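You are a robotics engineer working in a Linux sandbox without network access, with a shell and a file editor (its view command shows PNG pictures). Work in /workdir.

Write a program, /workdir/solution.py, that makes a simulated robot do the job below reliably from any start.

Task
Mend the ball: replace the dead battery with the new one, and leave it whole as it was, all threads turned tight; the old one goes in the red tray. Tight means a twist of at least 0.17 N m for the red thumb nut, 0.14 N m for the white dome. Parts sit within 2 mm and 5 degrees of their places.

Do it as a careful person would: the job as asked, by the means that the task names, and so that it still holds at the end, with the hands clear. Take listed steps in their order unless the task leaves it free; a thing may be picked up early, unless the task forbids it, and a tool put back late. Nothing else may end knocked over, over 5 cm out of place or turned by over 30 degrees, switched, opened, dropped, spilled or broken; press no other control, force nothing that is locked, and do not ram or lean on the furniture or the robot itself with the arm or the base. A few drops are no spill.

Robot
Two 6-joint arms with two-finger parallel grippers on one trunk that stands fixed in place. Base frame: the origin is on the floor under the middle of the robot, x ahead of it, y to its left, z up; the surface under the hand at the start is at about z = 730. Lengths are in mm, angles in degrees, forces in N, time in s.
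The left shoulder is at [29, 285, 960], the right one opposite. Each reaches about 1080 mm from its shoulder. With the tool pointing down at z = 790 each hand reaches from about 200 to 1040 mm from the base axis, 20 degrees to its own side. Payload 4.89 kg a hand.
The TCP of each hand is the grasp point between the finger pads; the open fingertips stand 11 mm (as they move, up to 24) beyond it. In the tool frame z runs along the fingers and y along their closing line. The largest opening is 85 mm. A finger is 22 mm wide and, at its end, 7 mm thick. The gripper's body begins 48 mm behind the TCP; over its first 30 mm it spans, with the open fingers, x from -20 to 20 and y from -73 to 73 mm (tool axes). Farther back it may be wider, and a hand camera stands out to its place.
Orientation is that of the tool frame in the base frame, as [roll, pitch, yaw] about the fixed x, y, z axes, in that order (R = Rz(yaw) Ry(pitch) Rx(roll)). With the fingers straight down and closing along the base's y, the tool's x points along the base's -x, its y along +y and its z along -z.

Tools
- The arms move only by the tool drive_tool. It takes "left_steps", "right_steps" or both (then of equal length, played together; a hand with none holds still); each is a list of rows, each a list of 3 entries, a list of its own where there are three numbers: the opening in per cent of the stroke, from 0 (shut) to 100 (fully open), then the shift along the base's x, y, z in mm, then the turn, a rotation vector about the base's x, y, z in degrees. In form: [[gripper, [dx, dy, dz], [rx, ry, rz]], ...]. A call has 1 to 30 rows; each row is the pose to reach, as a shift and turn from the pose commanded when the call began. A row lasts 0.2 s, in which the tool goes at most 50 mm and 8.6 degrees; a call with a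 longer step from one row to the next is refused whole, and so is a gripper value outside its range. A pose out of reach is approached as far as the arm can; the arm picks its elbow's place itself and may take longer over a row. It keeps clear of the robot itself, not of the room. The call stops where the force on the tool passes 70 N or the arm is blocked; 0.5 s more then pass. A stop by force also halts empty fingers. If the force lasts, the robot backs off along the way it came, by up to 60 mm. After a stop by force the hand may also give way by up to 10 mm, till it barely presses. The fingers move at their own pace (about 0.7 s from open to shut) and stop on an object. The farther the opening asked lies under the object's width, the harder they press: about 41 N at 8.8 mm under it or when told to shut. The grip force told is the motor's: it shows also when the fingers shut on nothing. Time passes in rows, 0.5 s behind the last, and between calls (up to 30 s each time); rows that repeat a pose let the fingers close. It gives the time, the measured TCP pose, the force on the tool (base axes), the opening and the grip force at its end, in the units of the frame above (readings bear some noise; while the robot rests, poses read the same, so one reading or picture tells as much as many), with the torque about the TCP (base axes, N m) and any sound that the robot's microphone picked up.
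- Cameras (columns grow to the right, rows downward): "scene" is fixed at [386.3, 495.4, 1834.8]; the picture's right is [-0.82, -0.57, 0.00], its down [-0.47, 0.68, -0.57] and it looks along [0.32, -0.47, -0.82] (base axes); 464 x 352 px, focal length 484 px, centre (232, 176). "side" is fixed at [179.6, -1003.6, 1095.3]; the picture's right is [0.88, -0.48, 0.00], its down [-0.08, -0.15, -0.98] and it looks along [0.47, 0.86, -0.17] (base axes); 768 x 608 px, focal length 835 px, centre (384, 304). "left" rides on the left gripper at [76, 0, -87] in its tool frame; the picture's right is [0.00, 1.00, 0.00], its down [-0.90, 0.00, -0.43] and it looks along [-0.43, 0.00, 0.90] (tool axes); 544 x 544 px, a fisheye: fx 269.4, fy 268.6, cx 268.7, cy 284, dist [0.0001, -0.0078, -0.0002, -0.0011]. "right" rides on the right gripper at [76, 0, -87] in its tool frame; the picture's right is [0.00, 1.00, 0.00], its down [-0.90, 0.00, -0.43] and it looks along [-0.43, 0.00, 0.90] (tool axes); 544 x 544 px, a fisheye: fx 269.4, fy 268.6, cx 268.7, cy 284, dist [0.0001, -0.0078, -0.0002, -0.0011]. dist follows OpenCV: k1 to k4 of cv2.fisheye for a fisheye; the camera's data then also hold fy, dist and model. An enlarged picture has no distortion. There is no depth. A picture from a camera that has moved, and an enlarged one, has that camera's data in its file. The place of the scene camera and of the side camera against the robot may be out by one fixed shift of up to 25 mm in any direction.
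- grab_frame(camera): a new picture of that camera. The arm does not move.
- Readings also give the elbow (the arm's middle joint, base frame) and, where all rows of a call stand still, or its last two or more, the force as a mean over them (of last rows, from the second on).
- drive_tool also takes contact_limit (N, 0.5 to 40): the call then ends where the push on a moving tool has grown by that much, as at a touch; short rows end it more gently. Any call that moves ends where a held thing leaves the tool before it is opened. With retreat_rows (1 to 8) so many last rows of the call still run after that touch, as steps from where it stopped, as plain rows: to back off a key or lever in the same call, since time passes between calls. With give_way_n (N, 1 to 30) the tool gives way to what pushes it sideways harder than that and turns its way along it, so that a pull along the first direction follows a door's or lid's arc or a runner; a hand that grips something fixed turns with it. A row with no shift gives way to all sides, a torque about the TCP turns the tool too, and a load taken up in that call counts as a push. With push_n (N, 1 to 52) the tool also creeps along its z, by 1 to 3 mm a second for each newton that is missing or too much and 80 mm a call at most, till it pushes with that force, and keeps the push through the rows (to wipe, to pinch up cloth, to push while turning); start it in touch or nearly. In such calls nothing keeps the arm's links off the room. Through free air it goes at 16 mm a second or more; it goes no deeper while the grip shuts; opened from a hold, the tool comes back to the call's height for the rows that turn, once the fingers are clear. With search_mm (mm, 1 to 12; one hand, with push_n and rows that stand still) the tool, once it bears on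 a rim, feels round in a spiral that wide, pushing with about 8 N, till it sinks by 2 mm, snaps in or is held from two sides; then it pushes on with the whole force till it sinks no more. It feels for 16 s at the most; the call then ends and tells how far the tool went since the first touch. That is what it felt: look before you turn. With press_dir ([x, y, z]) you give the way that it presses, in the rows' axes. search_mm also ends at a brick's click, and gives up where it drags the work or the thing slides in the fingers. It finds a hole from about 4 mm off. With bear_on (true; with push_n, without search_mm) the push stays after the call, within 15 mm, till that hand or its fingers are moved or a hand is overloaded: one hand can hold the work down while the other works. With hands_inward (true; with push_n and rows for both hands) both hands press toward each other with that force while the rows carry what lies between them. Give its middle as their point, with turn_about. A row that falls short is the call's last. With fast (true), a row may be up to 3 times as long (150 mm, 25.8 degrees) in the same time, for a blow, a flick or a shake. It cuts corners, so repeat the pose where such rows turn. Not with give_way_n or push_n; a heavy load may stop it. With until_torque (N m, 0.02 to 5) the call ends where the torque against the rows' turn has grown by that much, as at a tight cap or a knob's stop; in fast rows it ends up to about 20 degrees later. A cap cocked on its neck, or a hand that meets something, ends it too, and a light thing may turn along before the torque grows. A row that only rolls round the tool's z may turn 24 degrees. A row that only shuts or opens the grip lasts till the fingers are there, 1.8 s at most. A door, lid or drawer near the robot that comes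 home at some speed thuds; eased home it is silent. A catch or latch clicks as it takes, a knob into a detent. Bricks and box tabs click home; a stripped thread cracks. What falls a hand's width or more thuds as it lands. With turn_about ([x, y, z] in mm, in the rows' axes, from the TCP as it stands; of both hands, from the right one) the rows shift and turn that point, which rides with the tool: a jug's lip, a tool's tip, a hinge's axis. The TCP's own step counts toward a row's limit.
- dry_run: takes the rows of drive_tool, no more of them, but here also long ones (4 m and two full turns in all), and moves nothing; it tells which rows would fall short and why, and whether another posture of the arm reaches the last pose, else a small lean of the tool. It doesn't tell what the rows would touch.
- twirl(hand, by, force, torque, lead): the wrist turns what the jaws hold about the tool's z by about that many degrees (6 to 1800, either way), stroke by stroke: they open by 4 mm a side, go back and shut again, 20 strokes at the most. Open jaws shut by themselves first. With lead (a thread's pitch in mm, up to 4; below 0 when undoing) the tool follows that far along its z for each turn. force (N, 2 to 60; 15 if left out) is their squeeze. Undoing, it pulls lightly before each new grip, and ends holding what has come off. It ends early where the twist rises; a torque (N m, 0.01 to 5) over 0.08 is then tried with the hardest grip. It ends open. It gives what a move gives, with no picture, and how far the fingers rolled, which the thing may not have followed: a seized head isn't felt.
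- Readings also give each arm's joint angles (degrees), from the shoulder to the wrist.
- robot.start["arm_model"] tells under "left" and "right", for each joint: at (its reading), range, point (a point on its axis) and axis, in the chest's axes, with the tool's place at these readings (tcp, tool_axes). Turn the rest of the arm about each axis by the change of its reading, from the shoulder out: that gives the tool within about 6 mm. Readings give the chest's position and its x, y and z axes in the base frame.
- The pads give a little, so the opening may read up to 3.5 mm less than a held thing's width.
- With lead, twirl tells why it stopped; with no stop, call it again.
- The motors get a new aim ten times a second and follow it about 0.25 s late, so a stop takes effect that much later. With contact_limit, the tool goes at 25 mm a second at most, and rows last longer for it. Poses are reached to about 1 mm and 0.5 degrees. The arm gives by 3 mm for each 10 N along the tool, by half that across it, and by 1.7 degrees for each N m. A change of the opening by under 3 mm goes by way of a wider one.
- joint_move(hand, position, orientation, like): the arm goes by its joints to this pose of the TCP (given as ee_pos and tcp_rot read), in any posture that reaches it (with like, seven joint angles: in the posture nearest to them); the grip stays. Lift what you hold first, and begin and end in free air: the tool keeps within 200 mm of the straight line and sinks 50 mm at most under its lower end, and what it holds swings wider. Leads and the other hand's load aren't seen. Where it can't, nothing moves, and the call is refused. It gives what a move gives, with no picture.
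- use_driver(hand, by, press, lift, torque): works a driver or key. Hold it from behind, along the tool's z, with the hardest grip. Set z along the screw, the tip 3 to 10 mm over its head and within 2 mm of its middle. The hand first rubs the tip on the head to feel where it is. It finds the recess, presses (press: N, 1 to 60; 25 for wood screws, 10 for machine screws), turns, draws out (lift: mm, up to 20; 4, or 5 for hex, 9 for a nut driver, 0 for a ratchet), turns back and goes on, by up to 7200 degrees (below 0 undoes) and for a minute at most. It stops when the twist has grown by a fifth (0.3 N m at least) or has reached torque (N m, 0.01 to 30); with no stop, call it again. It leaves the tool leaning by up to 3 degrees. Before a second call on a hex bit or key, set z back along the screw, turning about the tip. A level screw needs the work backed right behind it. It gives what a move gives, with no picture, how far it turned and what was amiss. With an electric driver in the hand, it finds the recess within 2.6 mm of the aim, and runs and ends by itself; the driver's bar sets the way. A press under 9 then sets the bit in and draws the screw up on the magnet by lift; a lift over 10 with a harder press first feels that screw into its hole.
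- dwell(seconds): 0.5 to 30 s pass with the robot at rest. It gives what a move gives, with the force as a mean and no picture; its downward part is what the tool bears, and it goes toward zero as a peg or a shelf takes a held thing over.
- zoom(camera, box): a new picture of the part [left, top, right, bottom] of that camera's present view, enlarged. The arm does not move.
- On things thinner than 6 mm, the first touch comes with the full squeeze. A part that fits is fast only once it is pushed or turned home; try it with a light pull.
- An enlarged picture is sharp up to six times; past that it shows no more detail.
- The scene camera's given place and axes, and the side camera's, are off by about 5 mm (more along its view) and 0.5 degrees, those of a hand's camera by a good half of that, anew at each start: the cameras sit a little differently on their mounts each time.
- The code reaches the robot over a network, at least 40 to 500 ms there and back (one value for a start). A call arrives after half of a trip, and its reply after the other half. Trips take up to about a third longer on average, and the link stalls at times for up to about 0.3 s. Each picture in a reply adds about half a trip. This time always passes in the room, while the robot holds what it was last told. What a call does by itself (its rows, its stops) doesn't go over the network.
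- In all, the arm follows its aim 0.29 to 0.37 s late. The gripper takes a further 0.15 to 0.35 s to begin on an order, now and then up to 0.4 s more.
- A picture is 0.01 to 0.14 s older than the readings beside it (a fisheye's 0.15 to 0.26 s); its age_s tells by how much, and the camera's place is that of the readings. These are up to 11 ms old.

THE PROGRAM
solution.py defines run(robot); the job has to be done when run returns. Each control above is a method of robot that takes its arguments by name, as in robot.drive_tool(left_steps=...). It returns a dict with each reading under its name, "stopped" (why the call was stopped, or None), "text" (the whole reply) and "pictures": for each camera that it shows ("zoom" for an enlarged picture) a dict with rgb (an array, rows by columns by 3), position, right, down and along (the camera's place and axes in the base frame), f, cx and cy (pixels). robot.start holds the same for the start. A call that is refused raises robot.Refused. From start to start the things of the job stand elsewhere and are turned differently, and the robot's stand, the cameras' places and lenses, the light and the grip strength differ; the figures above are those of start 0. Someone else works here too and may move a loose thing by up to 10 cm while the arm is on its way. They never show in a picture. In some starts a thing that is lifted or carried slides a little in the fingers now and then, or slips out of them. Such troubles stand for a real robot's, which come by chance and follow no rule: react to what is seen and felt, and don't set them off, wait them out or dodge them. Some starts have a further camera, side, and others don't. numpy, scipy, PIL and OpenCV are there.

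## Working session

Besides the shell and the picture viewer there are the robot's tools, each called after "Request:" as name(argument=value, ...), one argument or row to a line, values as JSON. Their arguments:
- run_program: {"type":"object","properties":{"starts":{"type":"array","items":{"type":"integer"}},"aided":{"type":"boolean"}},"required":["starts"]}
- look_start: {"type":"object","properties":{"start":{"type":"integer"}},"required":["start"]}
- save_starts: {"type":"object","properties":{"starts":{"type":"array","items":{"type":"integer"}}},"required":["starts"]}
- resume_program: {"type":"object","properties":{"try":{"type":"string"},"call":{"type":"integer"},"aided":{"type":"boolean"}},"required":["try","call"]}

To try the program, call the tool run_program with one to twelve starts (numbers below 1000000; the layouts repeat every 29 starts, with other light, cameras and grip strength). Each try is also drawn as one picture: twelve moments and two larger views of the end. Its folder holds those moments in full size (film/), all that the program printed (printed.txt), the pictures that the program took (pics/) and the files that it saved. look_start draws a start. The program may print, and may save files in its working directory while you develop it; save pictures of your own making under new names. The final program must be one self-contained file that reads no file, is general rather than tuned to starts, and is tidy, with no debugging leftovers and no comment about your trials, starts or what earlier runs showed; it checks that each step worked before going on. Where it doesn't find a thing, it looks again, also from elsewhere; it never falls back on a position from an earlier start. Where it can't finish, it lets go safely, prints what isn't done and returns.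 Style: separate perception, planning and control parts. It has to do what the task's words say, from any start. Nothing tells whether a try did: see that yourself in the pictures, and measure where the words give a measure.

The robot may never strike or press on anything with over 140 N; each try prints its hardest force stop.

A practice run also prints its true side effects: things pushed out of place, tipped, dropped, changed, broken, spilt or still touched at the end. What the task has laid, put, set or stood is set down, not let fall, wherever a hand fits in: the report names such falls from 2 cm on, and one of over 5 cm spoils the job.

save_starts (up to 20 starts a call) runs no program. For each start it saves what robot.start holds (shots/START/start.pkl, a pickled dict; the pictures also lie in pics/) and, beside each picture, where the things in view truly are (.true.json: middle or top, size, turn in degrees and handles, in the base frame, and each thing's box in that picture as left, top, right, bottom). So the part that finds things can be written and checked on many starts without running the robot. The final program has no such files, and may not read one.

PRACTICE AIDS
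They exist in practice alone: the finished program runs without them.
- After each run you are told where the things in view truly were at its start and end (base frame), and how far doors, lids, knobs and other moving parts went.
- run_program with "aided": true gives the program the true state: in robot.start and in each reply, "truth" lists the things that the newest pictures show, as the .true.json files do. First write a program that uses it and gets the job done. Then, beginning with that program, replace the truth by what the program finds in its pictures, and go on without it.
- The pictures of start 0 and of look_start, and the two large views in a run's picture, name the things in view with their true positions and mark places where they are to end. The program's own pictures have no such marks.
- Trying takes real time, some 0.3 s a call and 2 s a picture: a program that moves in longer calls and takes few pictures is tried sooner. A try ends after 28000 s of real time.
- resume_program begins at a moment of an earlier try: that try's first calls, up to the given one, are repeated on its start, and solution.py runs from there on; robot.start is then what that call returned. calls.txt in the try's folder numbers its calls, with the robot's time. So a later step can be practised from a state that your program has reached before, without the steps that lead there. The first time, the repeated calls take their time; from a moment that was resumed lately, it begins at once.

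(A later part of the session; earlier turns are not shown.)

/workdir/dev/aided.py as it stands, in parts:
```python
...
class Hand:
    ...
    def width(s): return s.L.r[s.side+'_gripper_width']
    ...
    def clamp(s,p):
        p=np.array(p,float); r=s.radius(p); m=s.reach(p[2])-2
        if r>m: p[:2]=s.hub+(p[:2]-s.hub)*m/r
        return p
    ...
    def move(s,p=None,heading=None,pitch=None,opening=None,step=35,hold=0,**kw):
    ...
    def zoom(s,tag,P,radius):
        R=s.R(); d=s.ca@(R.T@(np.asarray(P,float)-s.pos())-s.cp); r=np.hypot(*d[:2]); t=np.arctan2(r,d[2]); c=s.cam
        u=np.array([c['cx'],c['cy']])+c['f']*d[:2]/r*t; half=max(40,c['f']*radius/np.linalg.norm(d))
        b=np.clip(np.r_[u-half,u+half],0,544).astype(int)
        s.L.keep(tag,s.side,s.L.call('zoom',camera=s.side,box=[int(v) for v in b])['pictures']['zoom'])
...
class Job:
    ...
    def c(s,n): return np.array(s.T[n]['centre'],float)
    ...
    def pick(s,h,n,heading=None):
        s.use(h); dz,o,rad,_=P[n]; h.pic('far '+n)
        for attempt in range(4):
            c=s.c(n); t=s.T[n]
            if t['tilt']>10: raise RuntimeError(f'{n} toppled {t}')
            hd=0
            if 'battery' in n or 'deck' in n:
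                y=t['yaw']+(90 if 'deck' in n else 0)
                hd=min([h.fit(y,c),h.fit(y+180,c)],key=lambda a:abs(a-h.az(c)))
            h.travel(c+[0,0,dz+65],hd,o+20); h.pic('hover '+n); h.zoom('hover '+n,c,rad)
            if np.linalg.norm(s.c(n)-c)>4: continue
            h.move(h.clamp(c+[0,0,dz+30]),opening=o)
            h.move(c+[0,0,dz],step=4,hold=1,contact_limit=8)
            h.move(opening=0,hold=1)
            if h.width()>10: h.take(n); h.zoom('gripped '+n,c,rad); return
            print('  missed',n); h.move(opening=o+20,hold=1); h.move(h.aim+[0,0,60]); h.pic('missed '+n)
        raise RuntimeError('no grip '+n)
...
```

Request:
run_program(
  starts=[2,3,5,6,7,8,9,10,11,12],
  aided=true,
)

```text
start 2: the program ran to its end; ended at 82 s after 52 calls; force stops 0; side effects: none; picture: runs/013_start2/film.png
truly, at the start (base frame, mm): new battery middle [794.0, 203.0, 744.0], turned -165.0 degrees; white dome middle [821.0, -10.0, 836.0], turned -90.0 degrees; ball scrap top [821.0, -190.0, 734.0], turned -90.0 degrees; plug-in relay middle [718.0, -418.0, 752.0], turned 0.0 degrees; grey terminal plug middle [663.0, -418.0, 748.0], turned -90.0 degrees; blue blade fuse middle [610.0, -418.0, 749.0], turned 0.0 degrees; round buzzer middle [664.0, -472.0, 749.0], turned -90.0 degrees; red blade fuse middle [718.0, -472.0, 749.0], turned 0.0 degrees; green terminal plug middle [609.0, -472.0, 748.0], turned -90.0 degrees; kitting plate middle [691.0, -445.0, 738.0], turned -90.0 degrees; radio controller middle [773.0, -445.0, 747.0], turned -90.0 degrees; red tray middle [821.0, -190.0, 744.0], turned -90.0 degrees; blue plug middle [651.0, 369.0, 736.0], turned 90.0 degrees; yellow plug middle [696.0, 359.0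, 736.0], turned 90.0 degrees
truly, at the end (base frame, mm): new battery middle [691.0, 180.0, 744.0], turned -141.0 degrees; white dome middle [821.0, -10.0, 836.0], turned -90.0 degrees; ball scrap top [821.0, -190.0, 734.0], turned -90.0 degrees; yellow plug middle [696.0, 359.0, 736.0], turned 90.0 degrees; blue plug middle [651.0, 369.0, 736.0], turned 90.0 degrees; grey plug middle [741.0, 374.0, 736.0], turned -90.0 degrees; green plug middle [786.0, 363.0, 736.0], turned 90.0 degrees; ball robot middle [821.0, -10.0, 790.0], turned -90.0 degrees; blue blade fuse middle [610.0, -418.0, 749.0], turned 0.0 degrees; grey terminal plug middle [663.0, -418.0, 748.0], turned -90.0 degrees; green terminal plug middle [609.0, -472.0, 748.0], turned -90.0 degrees; plug-in relay middle [718.0, -418.0, 752.0], turned 0.0 degrees; round buzzer middle [664.0, -472.0, 749.0], turned -90.0 degrees; kitting plate middle [691.0, -445.0, 738.0], turned -90.0 degrees; red blade fuse middle [718.0, -472.0, 749.0], turned 0.0 degrees; radio controller middle [773.0, -445.0, 747.0], turned -90.0 degrees

start 3: the program ran to its end; ended at 86 s after 57 calls; force stops 0; side effects: none; picture: runs/013_start3/film.png
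truly, at the start (base frame, mm): new battery middle [779.0, 314.0, 744.0], turned 168.0 degrees; white dome middle [821.0, 90.0, 836.0], turned -90.0 degrees; ball scrap top [821.0, -90.0, 734.0], turned -90.0 degrees; blue blade fuse middle [610.0, -318.0, 749.0], turned 0.0 degrees; grey terminal plug middle [662.0, -318.0, 748.0], turned -90.0 degrees; plug-in relay middle [718.0, -318.0, 752.0], turned 0.0 degrees; green terminal plug middle [608.0, -372.0, 748.0], turned -90.0 degrees; round buzzer middle [664.0, -372.0, 749.0], turned -90.0 degrees; red tray middle [821.0, -90.0, 744.0], turned -90.0 degrees; kitting plate middle [691.0, -345.0, 738.0], turned -90.0 degrees; blue plug middle [651.0, 469.0, 736.0], turned 90.0 degrees; red blade fuse middle [718.0, -372.0, 749.0], turned 0.0 degrees; yellow plug middle [696.0, 459.0, 736.0], turned 90.0 degrees; ball robot middle [821.0, 90.0, 790.0], turned -90.0 degrees; radio controller middle [773.0, -345.0, 747.0], turned -90.0 degrees
truly, at the end (base frame, mm): new battery middle [691.0, 280.0, 744.0], turned -134.0 degrees; white dome middle [821.0, 90.0, 836.0], turned -90.0 degrees; ball scrap top [821.0, -90.0, 734.0], turned -90.0 degrees; yellow plug middle [696.0, 459.0, 736.0], turned 90.0 degrees; blue plug middle [651.0, 469.0, 736.0], turned 90.0 degrees; grey plug middle [741.0, 474.0, 736.0], turned -90.0 degrees; green plug middle [786.0, 463.0, 736.0], turned 90.0 degrees; ball robot middle [821.0, 90.0, 790.0], turned -90.0 degrees; blue blade fuse middle [610.0, -318.0, 749.0], turned 0.0 degrees; green terminal plug middle [608.0, -372.0, 748.0], turned -90.0 degrees; grey terminal plug middle [662.0, -318.0, 748.0], turned -90.0 degrees; round buzzer middle [664.0, -372.0, 749.0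], turned -90.0 degrees; plug-in relay middle [718.0, -318.0, 752.0], turned 0.0 degrees; red blade fuse middle [718.0, -372.0, 749.0], turned 0.0 degrees; kitting plate middle [691.0, -345.0, 738.0], turned -90.0 degrees; radio controller middle [773.0, -345.0, 747.0], turned -90.0 degrees

start 5: the program ran to its end; ended at 82 s after 52 calls; force stops 0; side effects: none; picture: runs/013_start5/film.png
truly, at the start (base frame, mm): new battery middle [766.0, 313.0, 744.0], turned -4.0 degrees; white dome middle [771.0, 90.0, 836.0], turned -90.0 degrees; ball scrap top [771.0, -90.0, 734.0], turned -90.0 degrees; yellow plug middle [646.0, 459.0, 736.0], turned 90.0 degrees; blue plug middle [601.0, 469.0, 736.0], turned 90.0 degrees; grey plug middle [691.0, 474.0, 736.0], turned -90.0 degrees; green plug middle [736.0, 463.0, 736.0], turned 90.0 degrees; red tray middle [771.0, -90.0, 744.0], turned -90.0 degrees; plug-in relay middle [668.0, -318.0, 752.0], turned 0.0 degrees; grey terminal plug middle [612.0, -318.0, 748.0], turned -90.0 degrees; blue blade fuse middle [560.0, -318.0, 749.0], turned 0.0 degrees; ball robot middle [771.0, 90.0, 790.0], turned -90.0 degrees; radio controller middle [723.0, -345.0, 747.0], turned -90.0 degrees; kitting plate middle [641.0, -345.0, 738.0], turned -90.0 degrees; red blade fuse middle [668.0, -372.0, 749.0], turned 0.0 degrees; round buzzer middle [614.0, -372.0, 749.0], turned -90.0 degrees
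truly, at the end (base frame, mm): new battery middle [641.0, 279.0, 744.0], turned 45.0 degrees; white dome middle [771.0, 90.0, 836.0], turned -90.0 degrees; ball scrap top [771.0, -90.0, 734.0], turned -90.0 degrees; yellow plug middle [646.0, 459.0, 736.0], turned 90.0 degrees; blue plug middle [601.0, 469.0, 736.0], turned 90.0 degrees; grey plug middle [691.0, 474.0, 736.0], turned -90.0 degrees; green plug middle [736.0, 463.0, 736.0], turned 90.0 degrees; ball robot middle [771.0, 90.0, 790.0], turned -90.0 degrees; blue blade fuse middle [560.0, -318.0, 749.0], turned 0.0 degrees; green terminal plug middle [558.0, -372.0, 748.0], turned -90.0 degrees; grey terminal plug middle [612.0, -318.0, 748.0], turned -90.0 degrees; round buzzer middle [614.0, -372.0, 749.0], turned -90.0 degrees; plug-in relay middle [668.0, -318.0, 752.0], turned 0.0 degrees; red blade fuse middle [668.0, -372.0, 749.0], turned 0.0 degrees; kitting plate middle [641.0, -345.0, 738.0], turned -90.0 degrees; radio controller middle [723.0, -345.0, 747.0], turned -90.0 degrees

start 6: the program ran to its end; ended at 103 s after 68 calls; force stops 0; side effects: none; picture: runs/013_start6/film.png
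truly, at the start (base frame, mm): new battery middle [734.0, 239.0, 744.0], turned -112.0 degrees; white dome middle [821.0, 40.0, 836.0], turned -90.0 degrees; ball scrap top [821.0, -140.0, 734.0], turned -90.0 degrees; blue blade fuse middle [610.0, -368.0, 749.0], turned 0.0 degrees; grey terminal plug middle [662.0, -368.0, 748.0], turned -90.0 degrees; green terminal plug middle [608.0, -422.0, 748.0], turned -90.0 degrees; plug-in relay middle [718.0, -368.0, 752.0], turned 0.0 degrees; round buzzer middle [664.0, -422.0, 749.0], turned -90.0 degrees; kitting plate middle [691.0, -395.0, 738.0], turned -90.0 degrees; red blade fuse middle [718.0, -422.0, 749.0], turned 0.0 degrees; blue plug middle [651.0, 419.0, 736.0], turned 90.0 degrees; radio controller middle [773.0, -395.0, 747.0], turned -90.0 degrees; yellow plug middle [696.0, 409.0, 736.0], turned 90.0 degrees; red tray middle [821.0, -140.0, 744.0], turned -90.0 degrees
truly, at the end (base frame, mm): new battery middle [691.0, 230.0, 744.0], turned -137.0 degrees; white dome middle [821.0, 40.0, 836.0], turned -90.0 degrees; ball scrap top [821.0, -140.0, 734.0], turned -90.0 degrees; yellow plug middle [696.0, 409.0, 736.0], turned 90.0 degrees; blue plug middle [651.0, 419.0, 736.0], turned 90.0 degrees; grey plug middle [741.0, 424.0, 736.0], turned -90.0 degrees; green plug middle [786.0, 413.0, 736.0], turned 90.0 degrees; ball robot middle [821.0, 40.0, 790.0], turned -90.0 degrees; blue blade fuse middle [610.0, -368.0, 749.0], turned 0.0 degrees; green terminal plug middle [608.0, -422.0, 748.0], turned -90.0 degrees; grey terminal plug middle [662.0, -368.0, 748.0], turned -90.0 degrees; round buzzer middle [664.0, -422.0, 749.0], turned -90.0 degrees; plug-in relay middle [718.0, -368.0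, 752.0], turned 0.0 degrees; kitting plate middle [691.0, -395.0, 738.0], turned -90.0 degrees; red blade fuse middle [718.0, -422.0, 749.0], turned 0.0 degrees; ball robot leaflet middle [1006.0, 103.0, 863.0], turned -93.0 degrees

start 7: the program ran to its end; ended at 74 s after 48 calls; force stops 0; side effects: none; picture: runs/013_start7/film.png
truly, at the start (base frame, mm): new battery middle [688.0, 0.0, 744.0], turned 123.0 degrees; white dome middle [821.0, -60.0, 836.0], turned -90.0 degrees; ball scrap top [821.0, -240.0, 734.0], turned -90.0 degrees; blue plug middle [651.0, 319.0, 736.0], turned 90.0 degrees; yellow plug middle [696.0, 309.0, 736.0], turned 90.0 degrees; grey plug middle [741.0, 324.0, 736.0], turned -90.0 degrees; green plug middle [786.0, 313.0, 736.0], turned 90.0 degrees; blue blade fuse middle [610.0, -468.0, 749.0], turned 0.0 degrees; grey terminal plug middle [662.0, -468.0, 748.0], turned -90.0 degrees; green terminal plug middle [608.0, -522.0, 748.0], turned -90.0 degrees; plug-in relay middle [718.0, -468.0, 752.0], turned 0.0 degrees
truly, at the end (base frame, mm): new battery middle [685.0, 91.0, 738.0], turned -156.0 degrees; white dome middle [821.0, -60.0, 836.0], turned -90.0 degrees; ball scrap top [821.0, -240.0, 734.0], turned -90.0 degrees; ball robot middle [821.0, -60.0, 790.0], turned -90.0 degrees; blue blade fuse middle [610.0, -468.0, 749.0], turned 0.0 degrees; grey terminal plug middle [662.0, -468.0, 748.0], turned -90.0 degrees; yellow plug middle [696.0, 309.0, 736.0], turned 90.0 degrees; blue plug middle [651.0, 319.0, 736.0], turned 90.0 degrees; green terminal plug middle [608.0, -522.0, 748.0], turned -90.0 degrees; plug-in relay middle [718.0, -468.0, 752.0], turned 0.0 degrees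; grey plug middle [741.0, 324.0, 736.0], turned -90.0 degrees; green plug middle [786.0, 313.0, 736.0], turned 90.0 degrees; round buzzer middle [664.0, -522.0, 749.0], turned -90.0 degrees; kitting plate middle [691.0, -495.0, 738.0], turned -90.0 degrees; red blade fuse middle [718.0, -522.0, 749.0], turned 0.0 degrees; radio controller middle [773.0, -495.0, 747.0], turned -90.0 degrees

start 8: the program ran to its end; ended at 97 s after 63 calls; force stops 0; side effects: none; picture: runs/013_start8/film.png
truly, at the start (base frame, mm): new battery middle [636.0, 34.0, 744.0], turned 5.0 degrees; white dome middle [771.0, -10.0, 836.0], turned -90.0 degrees; ball scrap top [771.0, -190.0, 734.0], turned -90.0 degrees; yellow plug middle [646.0, 359.0, 736.0], turned 90.0 degrees; grey plug middle [691.0, 374.0, 736.0], turned -90.0 degrees; green plug middle [736.0, 363.0, 736.0], turned 90.0 degrees; blue plug middle [601.0, 369.0, 736.0], turned 90.0 degrees; blue blade fuse middle [560.0, -418.0, 749.0], turned 0.0 degrees; grey terminal plug middle [612.0, -418.0, 748.0], turned -90.0 degrees; plug-in relay middle [668.0, -418.0, 752.0], turned 0.0 degrees; green terminal plug middle [558.0, -472.0, 748.0], turned -90.0 degrees; round buzzer middle [614.0, -472.0, 749.0], turned -90.0 degrees; red tray middle [771.0, -190.0, 744.0], turned -90.0 degrees; kitting plate middle [641.0, -445.0, 738.0], turned -90.0 degrees; ball robot middle [771.0, -10.0, 790.0], turned -90.0 degrees; red blade fuse middle [668.0, -472.0, 749.0], turned 0.0 degrees
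truly, at the end (base frame, mm): new battery middle [641.0, 180.0, 744.0], turned 38.0 degrees; white dome middle [771.0, -10.0, 836.0], turned -90.0 degrees; ball scrap top [771.0, -190.0, 734.0], turned -90.0 degrees; yellow plug middle [646.0, 359.0, 736.0], turned 90.0 degrees; blue plug middle [601.0, 369.0, 736.0], turned 90.0 degrees; grey plug middle [691.0, 374.0, 736.0], turned -90.0 degrees; green plug middle [736.0, 363.0, 736.0], turned 90.0 degrees; ball robot middle [771.0, -10.0, 790.0], turned -90.0 degrees; blue blade fuse middle [560.0, -418.0, 749.0], turned 0.0 degrees; grey terminal plug middle [612.0, -418.0, 748.0], turned -90.0 degrees; plug-in relay middle [668.0, -418.0, 752.0], turned 0.0 degrees; green terminal plug middle [558.0, -472.0, 748.0], turned -90.0 degrees; round buzzer middle [614.0, -472.0, 749.0], turned -90.0 degrees; kitting plate middle [641.0, -445.0, 738.0], turned -90.0 degrees; red blade fuse middle [668.0, -472.0, 749.0], turned 0.0 degrees; radio controller middle [723.0, -445.0, 747.0], turned -90.0 degrees

start 9: the program ran to its end; ended at 82 s after 52 calls; force stops 0; side effects: none; picture: runs/013_start9/film.png
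truly, at the start (base frame, mm): new battery middle [787.0, 183.0, 744.0], turned 136.0 degrees; white dome middle [771.0, 40.0, 836.0], turned -90.0 degrees; ball scrap top [771.0, -140.0, 734.0], turned -90.0 degrees; blue plug middle [601.0, 419.0, 736.0], turned 90.0 degrees; yellow plug middle [646.0, 409.0, 736.0], turned 90.0 degrees; blue blade fuse middle [560.0, -368.0, 749.0], turned 0.0 degrees; grey terminal plug middle [612.0, -368.0, 748.0], turned -90.0 degrees; plug-in relay middle [668.0, -368.0, 752.0], turned 0.0 degrees; grey plug middle [691.0, 424.0, 736.0], turned -90.0 degrees; red tray middle [771.0, -140.0, 744.0], turned -90.0 degrees; green terminal plug middle [558.0, -422.0, 748.0], turned -90.0 degrees; round buzzer middle [614.0, -422.0, 749.0], turned -90.0 degrees; green plug middle [736.0, 413.0, 736.0], turned 90.0 degrees; kitting plate middle [641.0, -395.0, 738.0], turned -90.0 degrees; red blade fuse middle [668.0, -422.0, 749.0], turned 0.0 degrees; radio controller middle [723.0, -395.0, 747.0], turned -90.0 degrees
truly, at the end (base frame, mm): new battery middle [640.0, 230.0, 744.0], turned -139.0 degrees; white dome middle [771.0, 40.0, 836.0], turned -90.0 degrees; ball scrap top [771.0, -140.0, 734.0], turned -90.0 degrees; yellow plug middle [646.0, 409.0, 736.0], turned 90.0 degrees; blue plug middle [601.0, 419.0, 736.0], turned 90.0 degrees; grey plug middle [691.0, 424.0, 736.0], turned -90.0 degrees; green plug middle [736.0, 413.0, 736.0], turned 90.0 degrees; ball robot middle [771.0, 40.0, 790.0], turned -90.0 degrees; blue blade fuse middle [560.0, -368.0, 749.0], turned 0.0 degrees; grey terminal plug middle [612.0, -368.0, 748.0], turned -90.0 degrees; green terminal plug middle [558.0, -422.0, 748.0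], turned -90.0 degrees; plug-in relay middle [668.0, -368.0, 752.0], turned 0.0 degrees; round buzzer middle [614.0, -422.0, 749.0], turned -90.0 degrees; red blade fuse middle [668.0, -422.0, 749.0], turned 0.0 degrees; kitting plate middle [641.0, -395.0, 738.0], turned -90.0 degrees; radio controller middle [723.0, -395.0, 747.0], turned -90.0 degrees

start 10: the program ran to its end; ended at 86 s after 57 calls; force stops 0; side effects: none; picture: runs/013_start10/film.png
truly, at the start (base frame, mm): new battery middle [851.0, 190.0, 744.0], turned 132.0 degrees; white dome middle [821.0, -10.0, 836.0], turned -90.0 degrees; ball scrap top [821.0, -190.0, 734.0], turned -90.0 degrees; blue blade fuse middle [610.0, -418.0, 749.0], turned 0.0 degrees; grey terminal plug middle [662.0, -418.0, 748.0], turned -90.0 degrees; plug-in relay middle [718.0, -418.0, 752.0], turned 0.0 degrees; red tray middle [821.0, -190.0, 744.0], turned -90.0 degrees; round buzzer middle [664.0, -472.0, 749.0], turned -90.0 degrees; kitting plate middle [691.0, -445.0, 738.0], turned -90.0 degrees; green terminal plug middle [608.0, -472.0, 748.0], turned -90.0 degrees; blue plug middle [651.0, 369.0, 736.0], turned 90.0 degrees; radio controller middle [773.0, -445.0, 747.0], turned -90.0 degrees; ball robot middle [821.0, -10.0, 790.0], turned -90.0 degrees; red blade fuse middle [718.0, -472.0, 749.0], turned 0.0 degrees; yellow plug middle [696.0, 359.0, 736.0], turned 90.0 degrees; grey plug middle [741.0, 374.0, 736.0], turned -90.0 degrees
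truly, at the end (base frame, mm): new battery middle [691.0, 181.0, 744.0], turned -141.0 degrees; white dome middle [821.0, -10.0, 836.0], turned -90.0 degrees; ball scrap top [821.0, -190.0, 734.0], turned -90.0 degrees; yellow plug middle [696.0, 359.0, 736.0], turned 90.0 degrees; blue plug middle [651.0, 369.0, 736.0], turned 90.0 degrees; grey plug middle [741.0, 374.0, 736.0], turned -90.0 degrees; green plug middle [786.0, 363.0, 736.0], turned 90.0 degrees; ball robot middle [821.0, -10.0, 790.0], turned -90.0 degrees; blue blade fuse middle [610.0, -418.0, 749.0], turned 0.0 degrees; grey terminal plug middle [662.0, -418.0, 748.0], turned -90.0 degrees; green terminal plug middle [608.0, -472.0, 748.0], turned -90.0 degrees; plug-in relay middle [718.0, -418.0, 752.0], turned 0.0 degrees; round buzzer middle [664.0, -472.0, 749.0], turned -90.0 degrees; kitting plate middle [691.0, -445.0, 738.0], turned -90.0 degrees; red blade fuse middle [718.0, -472.0, 749.0], turned 0.0 degrees; radio controller middle [773.0, -445.0, 747.0], turned -90.0 degrees

start 11: the program ran to its end; ended at 79 s after 52 calls; force stops 0; side effects: none; picture: runs/013_start11/film.png
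truly, at the start (base frame, mm): new battery middle [703.0, 116.0, 744.0], turned 154.0 degrees; white dome middle [821.0, 140.0, 836.0], turned -90.0 degrees; ball scrap top [821.0, -40.0, 734.0], turned -90.0 degrees; blue blade fuse middle [610.0, -268.0, 749.0], turned 0.0 degrees; grey terminal plug middle [662.0, -268.0, 748.0], turned -90.0 degrees; green terminal plug middle [608.0, -322.0, 748.0], turned -90.0 degrees; round buzzer middle [664.0, -322.0, 749.0], turned -90.0 degrees; plug-in relay middle [718.0, -268.0, 752.0], turned 0.0 degrees; kitting plate middle [691.0, -295.0, 738.0], turned -90.0 degrees; red blade fuse middle [718.0, -322.0, 749.0], turned 0.0 degrees; radio controller middle [773.0, -295.0, 747.0], turned -90.0 degrees; red tray middle [821.0, -40.0, 744.0], turned -90.0 degrees
truly, at the end (base frame, mm): new battery middle [691.0, 330.0, 744.0], turned -131.0 degrees; white dome middle [821.0, 140.0, 836.0], turned -90.0 degrees; ball scrap top [821.0, -40.0, 734.0], turned -90.0 degrees; yellow plug middle [696.0, 509.0, 736.0], turned 90.0 degrees; blue plug middle [651.0, 519.0, 736.0], turned 90.0 degrees; grey plug middle [741.0, 524.0, 736.0], turned -90.0 degrees; green plug middle [786.0, 513.0, 736.0], turned 90.0 degrees; ball robot middle [821.0, 140.0, 790.0], turned -90.0 degrees; green terminal plug middle [608.0, -322.0, 748.0], turned -90.0 degrees; blue blade fuse middle [610.0, -268.0, 749.0], turned 0.0 degrees; round buzzer middle [664.0, -322.0, 749.0], turned -90.0 degrees; grey terminal plug middle [662.0, -268.0, 748.0], turned -90.0 degrees; red blade fuse middle [718.0, -322.0, 749.0], turned 0.0 degrees; plug-in relay middle [718.0, -268.0, 752.0], turned 0.0 degrees; kitting plate middle [691.0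, -295.0, 738.0], turned -90.0 degrees; radio controller middle [773.0, -295.0, 747.0], turned -90.0 degrees

start 12: the program ran to its end; ended at 80 s after 53 calls; force stops 0; side effects: none; picture: runs/013_start12/film.png
truly, at the start (base frame, mm): new battery middle [663.0, 53.0, 744.0], turned -119.0 degrees; white dome middle [821.0, 90.0, 836.0], turned -90.0 degrees; ball scrap top [821.0, -90.0, 734.0], turned -90.0 degrees; yellow plug middle [696.0, 459.0, 736.0], turned 90.0 degrees; blue plug middle [651.0, 469.0, 736.0], turned 90.0 degrees; ball robot middle [821.0, 90.0, 790.0], turned -90.0 degrees; grey plug middle [741.0, 474.0, 736.0], turned -90.0 degrees; green plug middle [786.0, 463.0, 736.0], turned 90.0 degrees; blue blade fuse middle [610.0, -318.0, 749.0], turned 0.0 degrees; grey terminal plug middle [662.0, -318.0, 748.0], turned -90.0 degrees; plug-in relay middle [718.0, -318.0, 752.0], turned 0.0 degrees; green terminal plug middle [608.0, -372.0, 748.0], turned -90.0 degrees; round buzzer middle [664.0, -372.0, 749.0], turned -90.0 degrees; kitting plate middle [691.0, -345.0, 738.0], turned -90.0 degrees; red tray middle [821.0, -90.0, 744.0], turned -90.0 degrees; red blade fuse middle [718.0, -372.0, 749.0], turned 0.0 degrees
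truly, at the end (base frame, mm): new battery middle [692.0, 280.0, 744.0], turned -134.0 degrees; white dome middle [821.0, 90.0, 836.0], turned -90.0 degrees; ball scrap top [821.0, -90.0, 734.0], turned -90.0 degrees; yellow plug middle [696.0, 459.0, 736.0], turned 90.0 degrees; blue plug middle [651.0, 469.0, 736.0], turned 90.0 degrees; grey plug middle [741.0, 474.0, 736.0], turned -90.0 degrees; ball robot middle [821.0, 90.0, 790.0], turned -90.0 degrees; blue blade fuse middle [610.0, -318.0, 749.0], turned 0.0 degrees; green terminal plug middle [608.0, -372.0, 748.0], turned -90.0 degrees; grey terminal plug middle [662.0, -318.0, 748.0], turned -90.0 degrees; round buzzer middle [664.0, -372.0, 749.0], turned -90.0 degrees; plug-in relay middle [718.0, -318.0, 752.0], turned 0.0 degrees; red blade fuse middle [718.0, -372.0, 749.0], turned 0.0 degrees; kitting plate middle [691.0, -345.0, 738.0], turned -90.0 degrees; radio controller middle [773.0, -345.0, 747.0], turned -90.0 degrees; ball robot leaflet middle [1013.0, 101.0, 863.0], turned -93.0 degrees
```

```bash
cd /workdir; for s in 2 3 5 6 7 8 9 10 11 12; do echo == $s; cut -c1-260 runs/013_start$s/log.txt | head -12; done
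```

```text
== 2
  set new battery True [692.0, 121.0, 744.0] -141.0
  set new battery True [691.0, 180.0, 744.0] -141.0
== 3
  set new battery True [692.0, 220.0, 744.0] -134.0
  # 36 t 57.2 MOVED new battery [692.0, 220.0, 744.0] -134.0 -> [764.0, 219.0, 744.0] -133.0 0 L [691.5, 219.3, 835.1] R [559.3, -331.1, 999.3]
  set new battery True [691.0, 280.0, 744.0] -134.0
== 5
  set new battery True [641.0, 220.0, 744.0] 45.0
  set new battery True [641.0, 279.0, 744.0] 45.0
== 6
  set new battery True [691.0, 169.0, 744.0] -137.0
  # 45 drive_tool STOP stopped in row 6 (left hand): the held thing left the tool; the commanded pose is now the measured one
  # 45 t 71.6 INHAND new battery change [ -0.9  -0.6 130.7   0.    0. ] tcp [690.4, 168.3, 902.5] w 0.3
   lost new battery w 0.3 [690.4 168.3 902.5]
  after slip {'name': 'new battery', 'centre': [692.0, 169.0, 744.0], 'size': [63.0, 16.0, 28.0], 'yaw': -137.0, 'tilt': 0, 'foot_top_z': [730.0, 758.0]}
  # 62 t 93.7 INHAND new battery change [-0.3 -0.4  3.3  0.4  0. ] tcp [691.8, 231.8, 905.4] w 16.1
  set new battery True [691.0, 230.0, 744.0] -137.0
== 7
  set new battery True [691.0, 69.0, 744.0] -144.0
  # 43 t 68.6 INHAND new battery change [ -5.9  16.7  23.9 -10.   90. ] tcp [690.4, 69.0, 791.0] w 4.5
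   lost new battery w 4.5 [690.4  69.  791. ]
  # 44 t 68.6 MOVED new battery [686.0, 87.0, 739.0] -154.0 -> [685.0, 91.0, 738.0] -156.0 90 L [690.4, 69.0, 791.0] R [559.6, -328.9, 999.9]
  after slip {'name': 'new battery', 'centre': [685.0, 91.0, 738.0], 'size': [63.0, 16.0, 28.0], 'yaw': -156.0, 'tilt': 90, 'foot_top_z': [730.0, 746.0]}
Traceback (most recent call last):
  File "solution.py", line 226, in run
    try: j.run()
         ~~~~~^^
  File "solution.py", line 242, in short
    s.retry(f,n)
    ~~~~~~~^^^^^
== 8
  # 19 t 32.5 MOVED new battery [636.0, 34.0, 744.0] 5.0 -> [630.0, -30.0, 744.0] 5.0 0 L [634.7, 32.2, 800.9] R [559.2, -329.9, 1000.7]
  missed new battery
  set new battery True [641.0, 119.0, 744.0] 38.0
  set new battery True [641.0, 180.0, 744.0] 38.0
== 9
  set new battery True [641.0, 171.0, 744.0] -139.0
  set new battery True [640.0, 230.0, 744.0] -139.0
== 10
  set new battery True [691.0, 119.0, 744.0] -141.0
  # 36 t 57.9 MOVED new battery [691.0, 119.0, 744.0] -141.0 -> [760.0, 155.0, 744.0] -141.0 0 L [689.8, 118.8, 836.1] R [560.7, -328.5, 1001.0]
  set new battery True [691.0, 181.0, 744.0] -141.0
== 11
  set new battery True [691.0, 270.0, 744.0] -131.0
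  set new battery True [691.0, 330.0, 744.0] -131.0
== 12
  # 26 t 41.7 INHAND new battery change [-0.2 -0.4  2.4  0.1  0. ] tcp [719.8, 40.9, 930.2] w 16.1
  set new battery True [691.0, 220.0, 744.0] -134.0
  # 47 t 71.3 INHAND new battery change [-0.5  0.8  2.2  0.1  0. ] tcp [690.5, 279.6, 905.2] w 16.0
  set new battery True [692.0, 280.0, 744.0] -134.0
```

```bash
cd /workdir/dev; python3 - <<'E'
s=open('aided.py').read()
s=s.replace("""            h.move(opening=0,hold=1)
            if h.width()>10""","""            h.zoom('around '+n,c,rad)
            if np.linalg.norm(s.c(n)-c)>4: h.move(h.clamp(h.aim+[0,0,60])); continue
            h.move(opening=0,hold=1)
            if h.width()>10""")
open('aided.py','w').write(s)
E
cp aided.py ../solution.py
```

```text
(no output)
```

Request:
run_program(
  starts=[6,7,8,12,15,20],
  aided=true,
)

```text
start 6: the program ran to its end; ended at 470 s after 162 calls; force stops 0; side effects: none; picture: runs/014_start6/film.png
truly, at the start (base frame, mm): new battery middle [734.0, 239.0, 744.0], turned -112.0 degrees; white dome middle [821.0, 40.0, 836.0], turned -90.0 degrees; ball scrap top [821.0, -140.0, 734.0], turned -90.0 degrees; blue blade fuse middle [610.0, -368.0, 749.0], turned 0.0 degrees; grey terminal plug middle [662.0, -368.0, 748.0], turned -90.0 degrees; green terminal plug middle [608.0, -422.0, 748.0], turned -90.0 degrees; plug-in relay middle [718.0, -368.0, 752.0], turned 0.0 degrees; round buzzer middle [664.0, -422.0, 749.0], turned -90.0 degrees; kitting plate middle [691.0, -395.0, 738.0], turned -90.0 degrees; red blade fuse middle [718.0, -422.0, 749.0], turned 0.0 degrees; blue plug middle [651.0, 419.0, 736.0], turned 90.0 degrees; radio controller middle [773.0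, -395.0, 747.0], turned -90.0 degrees; yellow plug middle [696.0, 409.0, 736.0], turned 90.0 degrees; red tray middle [821.0, -140.0, 744.0], turned -90.0 degrees
truly, at the end (base frame, mm): new battery middle [882.0, 182.0, 738.0], turned -107.0 degrees; electronics deck middle [661.0, 139.0, 738.0], turned -89.0 degrees; red thumb nut middle [722.0, 60.0, 736.0], turned 44.0 degrees; white dome middle [681.0, -50.0, 767.0], turned 41.0 degrees; dead battery middle [821.0, -140.0, 748.0], turned -90.0 degrees; ball scrap top [821.0, -140.0, 734.0], turned -90.0 degrees; blue blade fuse middle [610.0, -368.0, 749.0], turned 0.0 degrees; yellow plug middle [696.0, 409.0, 736.0], turned 90.0 degrees; green plug middle [786.0, 413.0, 736.0], turned 90.0 degrees; ball robot middle [821.0, 40.0, 790.0], turned -89.0 degrees; grey plug middle [741.0, 424.0, 736.0], turned -90.0 degrees; green terminal plug middle [608.0, -422.0, 748.0], turned -90.0 degrees; grey terminal plug middle [662.0, -368.0, 748.0], turned -90.0 degrees; blue plug middle [651.0, 419.0, 736.0], turned 90.0 degrees; round buzzer middle [664.0, -422.0, 749.0], turned -90.0 degrees; plug-in relay middle [718.0, -368.0, 752.0], turned 0.0 degrees

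start 7: the program ran to its end; ended at 542 s after 220 calls; force stops 0; side effects: none; picture: runs/014_start7/film.png
truly, at the start (base frame, mm): new battery middle [688.0, 0.0, 744.0], turned 123.0 degrees; white dome middle [821.0, -60.0, 836.0], turned -90.0 degrees; ball scrap top [821.0, -240.0, 734.0], turned -90.0 degrees; blue plug middle [651.0, 319.0, 736.0], turned 90.0 degrees; yellow plug middle [696.0, 309.0, 736.0], turned 90.0 degrees; grey plug middle [741.0, 324.0, 736.0], turned -90.0 degrees; green plug middle [786.0, 313.0, 736.0], turned 90.0 degrees; blue blade fuse middle [610.0, -468.0, 749.0], turned 0.0 degrees; grey terminal plug middle [662.0, -468.0, 748.0], turned -90.0 degrees; green terminal plug middle [608.0, -522.0, 748.0], turned -90.0 degrees; plug-in relay middle [718.0, -468.0, 752.0], turned 0.0 degrees
truly, at the end (base frame, mm): new battery middle [793.0, -61.0, 805.0], turned -89.0 degrees; electronics deck middle [821.0, -60.0, 828.0], turned -89.0 degrees; red thumb nut middle [760.0, 24.0, 736.0], turned -78.0 degrees; white dome middle [680.0, -151.0, 767.0], turned 81.0 degrees; dead battery middle [820.0, -240.0, 748.0], turned -90.0 degrees; ball scrap top [821.0, -240.0, 734.0], turned -90.0 degrees; ball robot middle [821.0, -60.0, 790.0], turned -89.0 degrees; blue plug middle [651.0, 319.0, 736.0], turned 90.0 degrees; yellow plug middle [696.0, 309.0, 736.0], turned 90.0 degrees; ball robot leaflet middle [1005.0, -119.0, 863.0], turned -92.0 degrees; grey plug middle [741.0, 324.0, 736.0], turned -90.0 degrees; green plug middle [786.0, 313.0, 736.0], turned 90.0 degrees; red tray middle [821.0, -240.0, 744.0], turned -90.0 degrees

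start 8: the program ran to its end; ended at 808 s after 279 calls; force stops 0; side effects: ball dome on the floor; picture: runs/014_start8/film.png
truly, at the start (base frame, mm): new battery middle [636.0, 34.0, 744.0], turned 5.0 degrees; white dome middle [771.0, -10.0, 836.0], turned -90.0 degrees; ball scrap top [771.0, -190.0, 734.0], turned -90.0 degrees; yellow plug middle [646.0, 359.0, 736.0], turned 90.0 degrees; grey plug middle [691.0, 374.0, 736.0], turned -90.0 degrees; green plug middle [736.0, 363.0, 736.0], turned 90.0 degrees; blue plug middle [601.0, 369.0, 736.0], turned 90.0 degrees; blue blade fuse middle [560.0, -418.0, 749.0], turned 0.0 degrees; grey terminal plug middle [612.0, -418.0, 748.0], turned -90.0 degrees; plug-in relay middle [668.0, -418.0, 752.0], turned 0.0 degrees; green terminal plug middle [558.0, -472.0, 748.0], turned -90.0 degrees; round buzzer middle [614.0, -472.0, 749.0], turned -90.0 degrees; red tray middle [771.0, -190.0, 744.0], turned -90.0 degrees; kitting plate middle [641.0, -445.0, 738.0], turned -90.0 degrees; ball robot middle [771.0, -10.0, 790.0], turned -90.0 degrees; red blade fuse middle [668.0, -472.0, 749.0], turned 0.0 degrees
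truly, at the end (base frame, mm): new battery middle [743.0, -10.0, 805.0], turned -90.0 degrees; electronics deck middle [771.0, -9.0, 828.0], turned -90.0 degrees; red thumb nut middle [771.0, -10.0, 842.0], turned 48.0 degrees; white dome middle [443.0, 11.0, 37.0], turned -4.0 degrees; dead battery middle [772.0, -191.0, 748.0], turned -90.0 degrees; ball scrap top [771.0, -190.0, 734.0], turned -90.0 degrees; blue plug middle [601.0, 369.0, 736.0], turned 90.0 degrees; yellow plug middle [646.0, 359.0, 736.0], turned 90.0 degrees; grey plug middle [691.0, 374.0, 736.0], turned -90.0 degrees; green plug middle [736.0, 363.0, 736.0], turned 90.0 degrees

start 12: the program crashed; ended at 390 s after 111 calls; force stops 0; side effects: ball dead is still touched; picture: runs/014_start12/film.png
truly, at the start (base frame, mm): new battery middle [663.0, 53.0, 744.0], turned -119.0 degrees; white dome middle [821.0, 90.0, 836.0], turned -90.0 degrees; ball scrap top [821.0, -90.0, 734.0], turned -90.0 degrees; yellow plug middle [696.0, 459.0, 736.0], turned 90.0 degrees; blue plug middle [651.0, 469.0, 736.0], turned 90.0 degrees; ball robot middle [821.0, 90.0, 790.0], turned -90.0 degrees; grey plug middle [741.0, 474.0, 736.0], turned -90.0 degrees; green plug middle [786.0, 463.0, 736.0], turned 90.0 degrees; blue blade fuse middle [610.0, -318.0, 749.0], turned 0.0 degrees; grey terminal plug middle [662.0, -318.0, 748.0], turned -90.0 degrees; plug-in relay middle [718.0, -318.0, 752.0], turned 0.0 degrees; green terminal plug middle [608.0, -372.0, 748.0], turned -90.0 degrees; round buzzer middle [664.0, -372.0, 749.0], turned -90.0 degrees; kitting plate middle [691.0, -345.0, 738.0], turned -90.0 degrees; red tray middle [821.0, -90.0, 744.0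], turned -90.0 degrees; red blade fuse middle [718.0, -372.0, 749.0], turned 0.0 degrees
truly, at the end (base frame, mm): new battery middle [663.0, 53.0, 744.0], turned -119.0 degrees; electronics deck middle [671.0, -89.0, 738.0], turned -86.0 degrees; red thumb nut middle [731.0, -10.0, 736.0], turned 52.0 degrees; white dome middle [697.0, 253.0, 767.0], turned 55.0 degrees; dead battery middle [793.0, 90.0, 826.0], turned -88.0 degrees; ball scrap top [821.0, -90.0, 734.0], turned -90.0 degrees; ball robot middle [821.0, 90.0, 790.0], turned -89.0 degrees; red tray middle [821.0, -90.0, 744.0], turned -90.0 degrees; ball robot leaflet middle [1013.0, 101.0, 863.0], turned -93.0 degrees; blue blade fuse middle [610.0, -318.0, 749.0], turned 0.0 degrees; green terminal plug middle [608.0, -372.0, 748.0], turned -90.0 degrees; grey terminal plug middle [662.0, -318.0, 748.0], turned -90.0 degrees; round buzzer middle [664.0, -372.0, 749.0], turned -90.0 degrees; plug-in relay middle [718.0, -318.0, 752.0], turned 0.0 degrees; red blade fuse middle [718.0, -372.0, 749.0], turned 0.0 degrees; kitting plate middle [691.0, -345.0, 738.0], turned -90.0 degrees
Traceback (most recent call last):
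  File "solution.py", line 228, in run
    try: j.run()
         ~~~~~^^
  File "solution.py", line 215, in run
    s.retry(f,n)
    ~~~~~~~^^^^^
  File "solution.py", line 148, in retry
    try: return f(i)
                ~^^^
  File "solution.py", line 208, in f
    h=s.near(s.c(n)); s.pick(h,n); s.lift(h,20); s.setdown(h,n,s.spot(n,s.H),h.heading); hs=s.able(s.c(n),s.c('red tray'))
                                                               ~~~~~~^^^^^^^
  File "solution.py", line 139, in spot
    return best[1]
           ~~~~^^^
TypeError: 'NoneType' object is not subscriptable

start 15: the program ran to its end; ended at 825 s after 269 calls; force stops 0; side effects: none; picture: runs/014_start15/film.png
truly, at the start (base frame, mm): new battery middle [949.0, 210.0, 744.0], turned 63.0 degrees; white dome middle [871.0, 90.0, 836.0], turned -90.0 degrees; ball scrap top [871.0, -90.0, 734.0], turned -90.0 degrees; blue blade fuse middle [660.0, -318.0, 749.0], turned 0.0 degrees; grey terminal plug middle [712.0, -318.0, 748.0], turned -90.0 degrees; green terminal plug middle [658.0, -372.0, 748.0], turned -90.0 degrees; round buzzer middle [714.0, -372.0, 749.0], turned -90.0 degrees; plug-in relay middle [768.0, -318.0, 752.0], turned 0.0 degrees; kitting plate middle [741.0, -345.0, 738.0], turned -90.0 degrees
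truly, at the end (base frame, mm): new battery middle [843.0, 90.0, 805.0], turned -89.0 degrees; white dome middle [871.0, 90.0, 836.0], turned 52.0 degrees; dead battery middle [870.0, -90.0, 748.0], turned -90.0 degrees; ball scrap top [871.0, -90.0, 734.0], turned -90.0 degrees; blue blade fuse middle [660.0, -318.0, 749.0], turned 0.0 degrees; green terminal plug middle [658.0, -372.0, 748.0], turned -90.0 degrees; grey terminal plug middle [712.0, -318.0, 748.0], turned -90.0 degrees; round buzzer middle [714.0, -372.0, 749.0], turned -90.0 degrees; plug-in relay middle [768.0, -318.0, 752.0], turned 0.0 degrees; kitting plate middle [741.0, -345.0, 738.0], turned -90.0 degrees; red blade fuse middle [768.0, -372.0, 749.0], turned 0.0 degrees; blue plug middle [701.0, 469.0, 736.0], turned 90.0 degrees; yellow plug middle [746.0, 459.0, 736.0], turned 90.0 degrees; radio controller middle [823.0, -345.0, 747.0], turned -90.0 degrees; grey plug middle [791.0, 474.0, 736.0], turned -90.0 degrees; green plug middle [836.0, 463.0, 736.0], turned 90.0 degrees

start 20: the program ran to its end; ended at 736 s after 225 calls; force stops 0; side effects: none; picture: runs/014_start20/film.png
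truly, at the start (base frame, mm): new battery middle [783.0, 271.0, 744.0], turned 54.0 degrees; white dome middle [821.0, 90.0, 836.0], turned -90.0 degrees; ball scrap top [673.0, 227.0, 734.0], turned 71.0 degrees; blue plug middle [651.0, 469.0, 736.0], turned 90.0 degrees; yellow plug middle [696.0, 459.0, 736.0], turned 90.0 degrees; grey plug middle [741.0, 474.0, 736.0], turned -90.0 degrees; red tray middle [673.0, 227.0, 744.0], turned 71.0 degrees; green plug middle [786.0, 463.0, 736.0], turned 90.0 degrees; blue blade fuse middle [610.0, -318.0, 749.0], turned 0.0 degrees; grey terminal plug middle [662.0, -318.0, 748.0], turned -90.0 degrees; ball robot middle [821.0, 90.0, 790.0], turned -90.0 degrees; plug-in relay middle [718.0, -318.0, 752.0], turned 0.0 degrees; green terminal plug middle [608.0, -372.0, 748.0], turned -90.0 degrees; round buzzer middle [664.0, -372.0, 749.0], turned -90.0 degrees
truly, at the end (base frame, mm): new battery middle [793.0, 90.0, 805.0], turned -89.0 degrees; white dome middle [821.0, 90.0, 836.0], turned 49.0 degrees; dead battery middle [674.0, 228.0, 748.0], turned -109.0 degrees; ball scrap top [673.0, 227.0, 734.0], turned 71.0 degrees; blue blade fuse middle [610.0, -318.0, 749.0], turned 0.0 degrees; green terminal plug middle [608.0, -372.0, 748.0], turned -90.0 degrees; grey terminal plug middle [662.0, -318.0, 748.0], turned -90.0 degrees; round buzzer middle [664.0, -372.0, 749.0], turned -90.0 degrees; plug-in relay middle [718.0, -318.0, 752.0], turned 0.0 degrees; red blade fuse middle [718.0, -372.0, 749.0], turned 0.0 degrees; kitting plate middle [691.0, -345.0, 738.0], turned -90.0 degrees; red tray middle [673.0, 227.0, 744.0], turned 71.0 degrees; blue plug middle [651.0, 469.0, 736.0], turned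 90.0 degrees; yellow plug middle [696.0, 459.0, 736.0], turned 90.0 degrees; radio controller middle [773.0, -345.0, 747.0], turned -90.0 degrees; grey plug middle [741.0, 474.0, 736.0], turned -90.0 degrees
```

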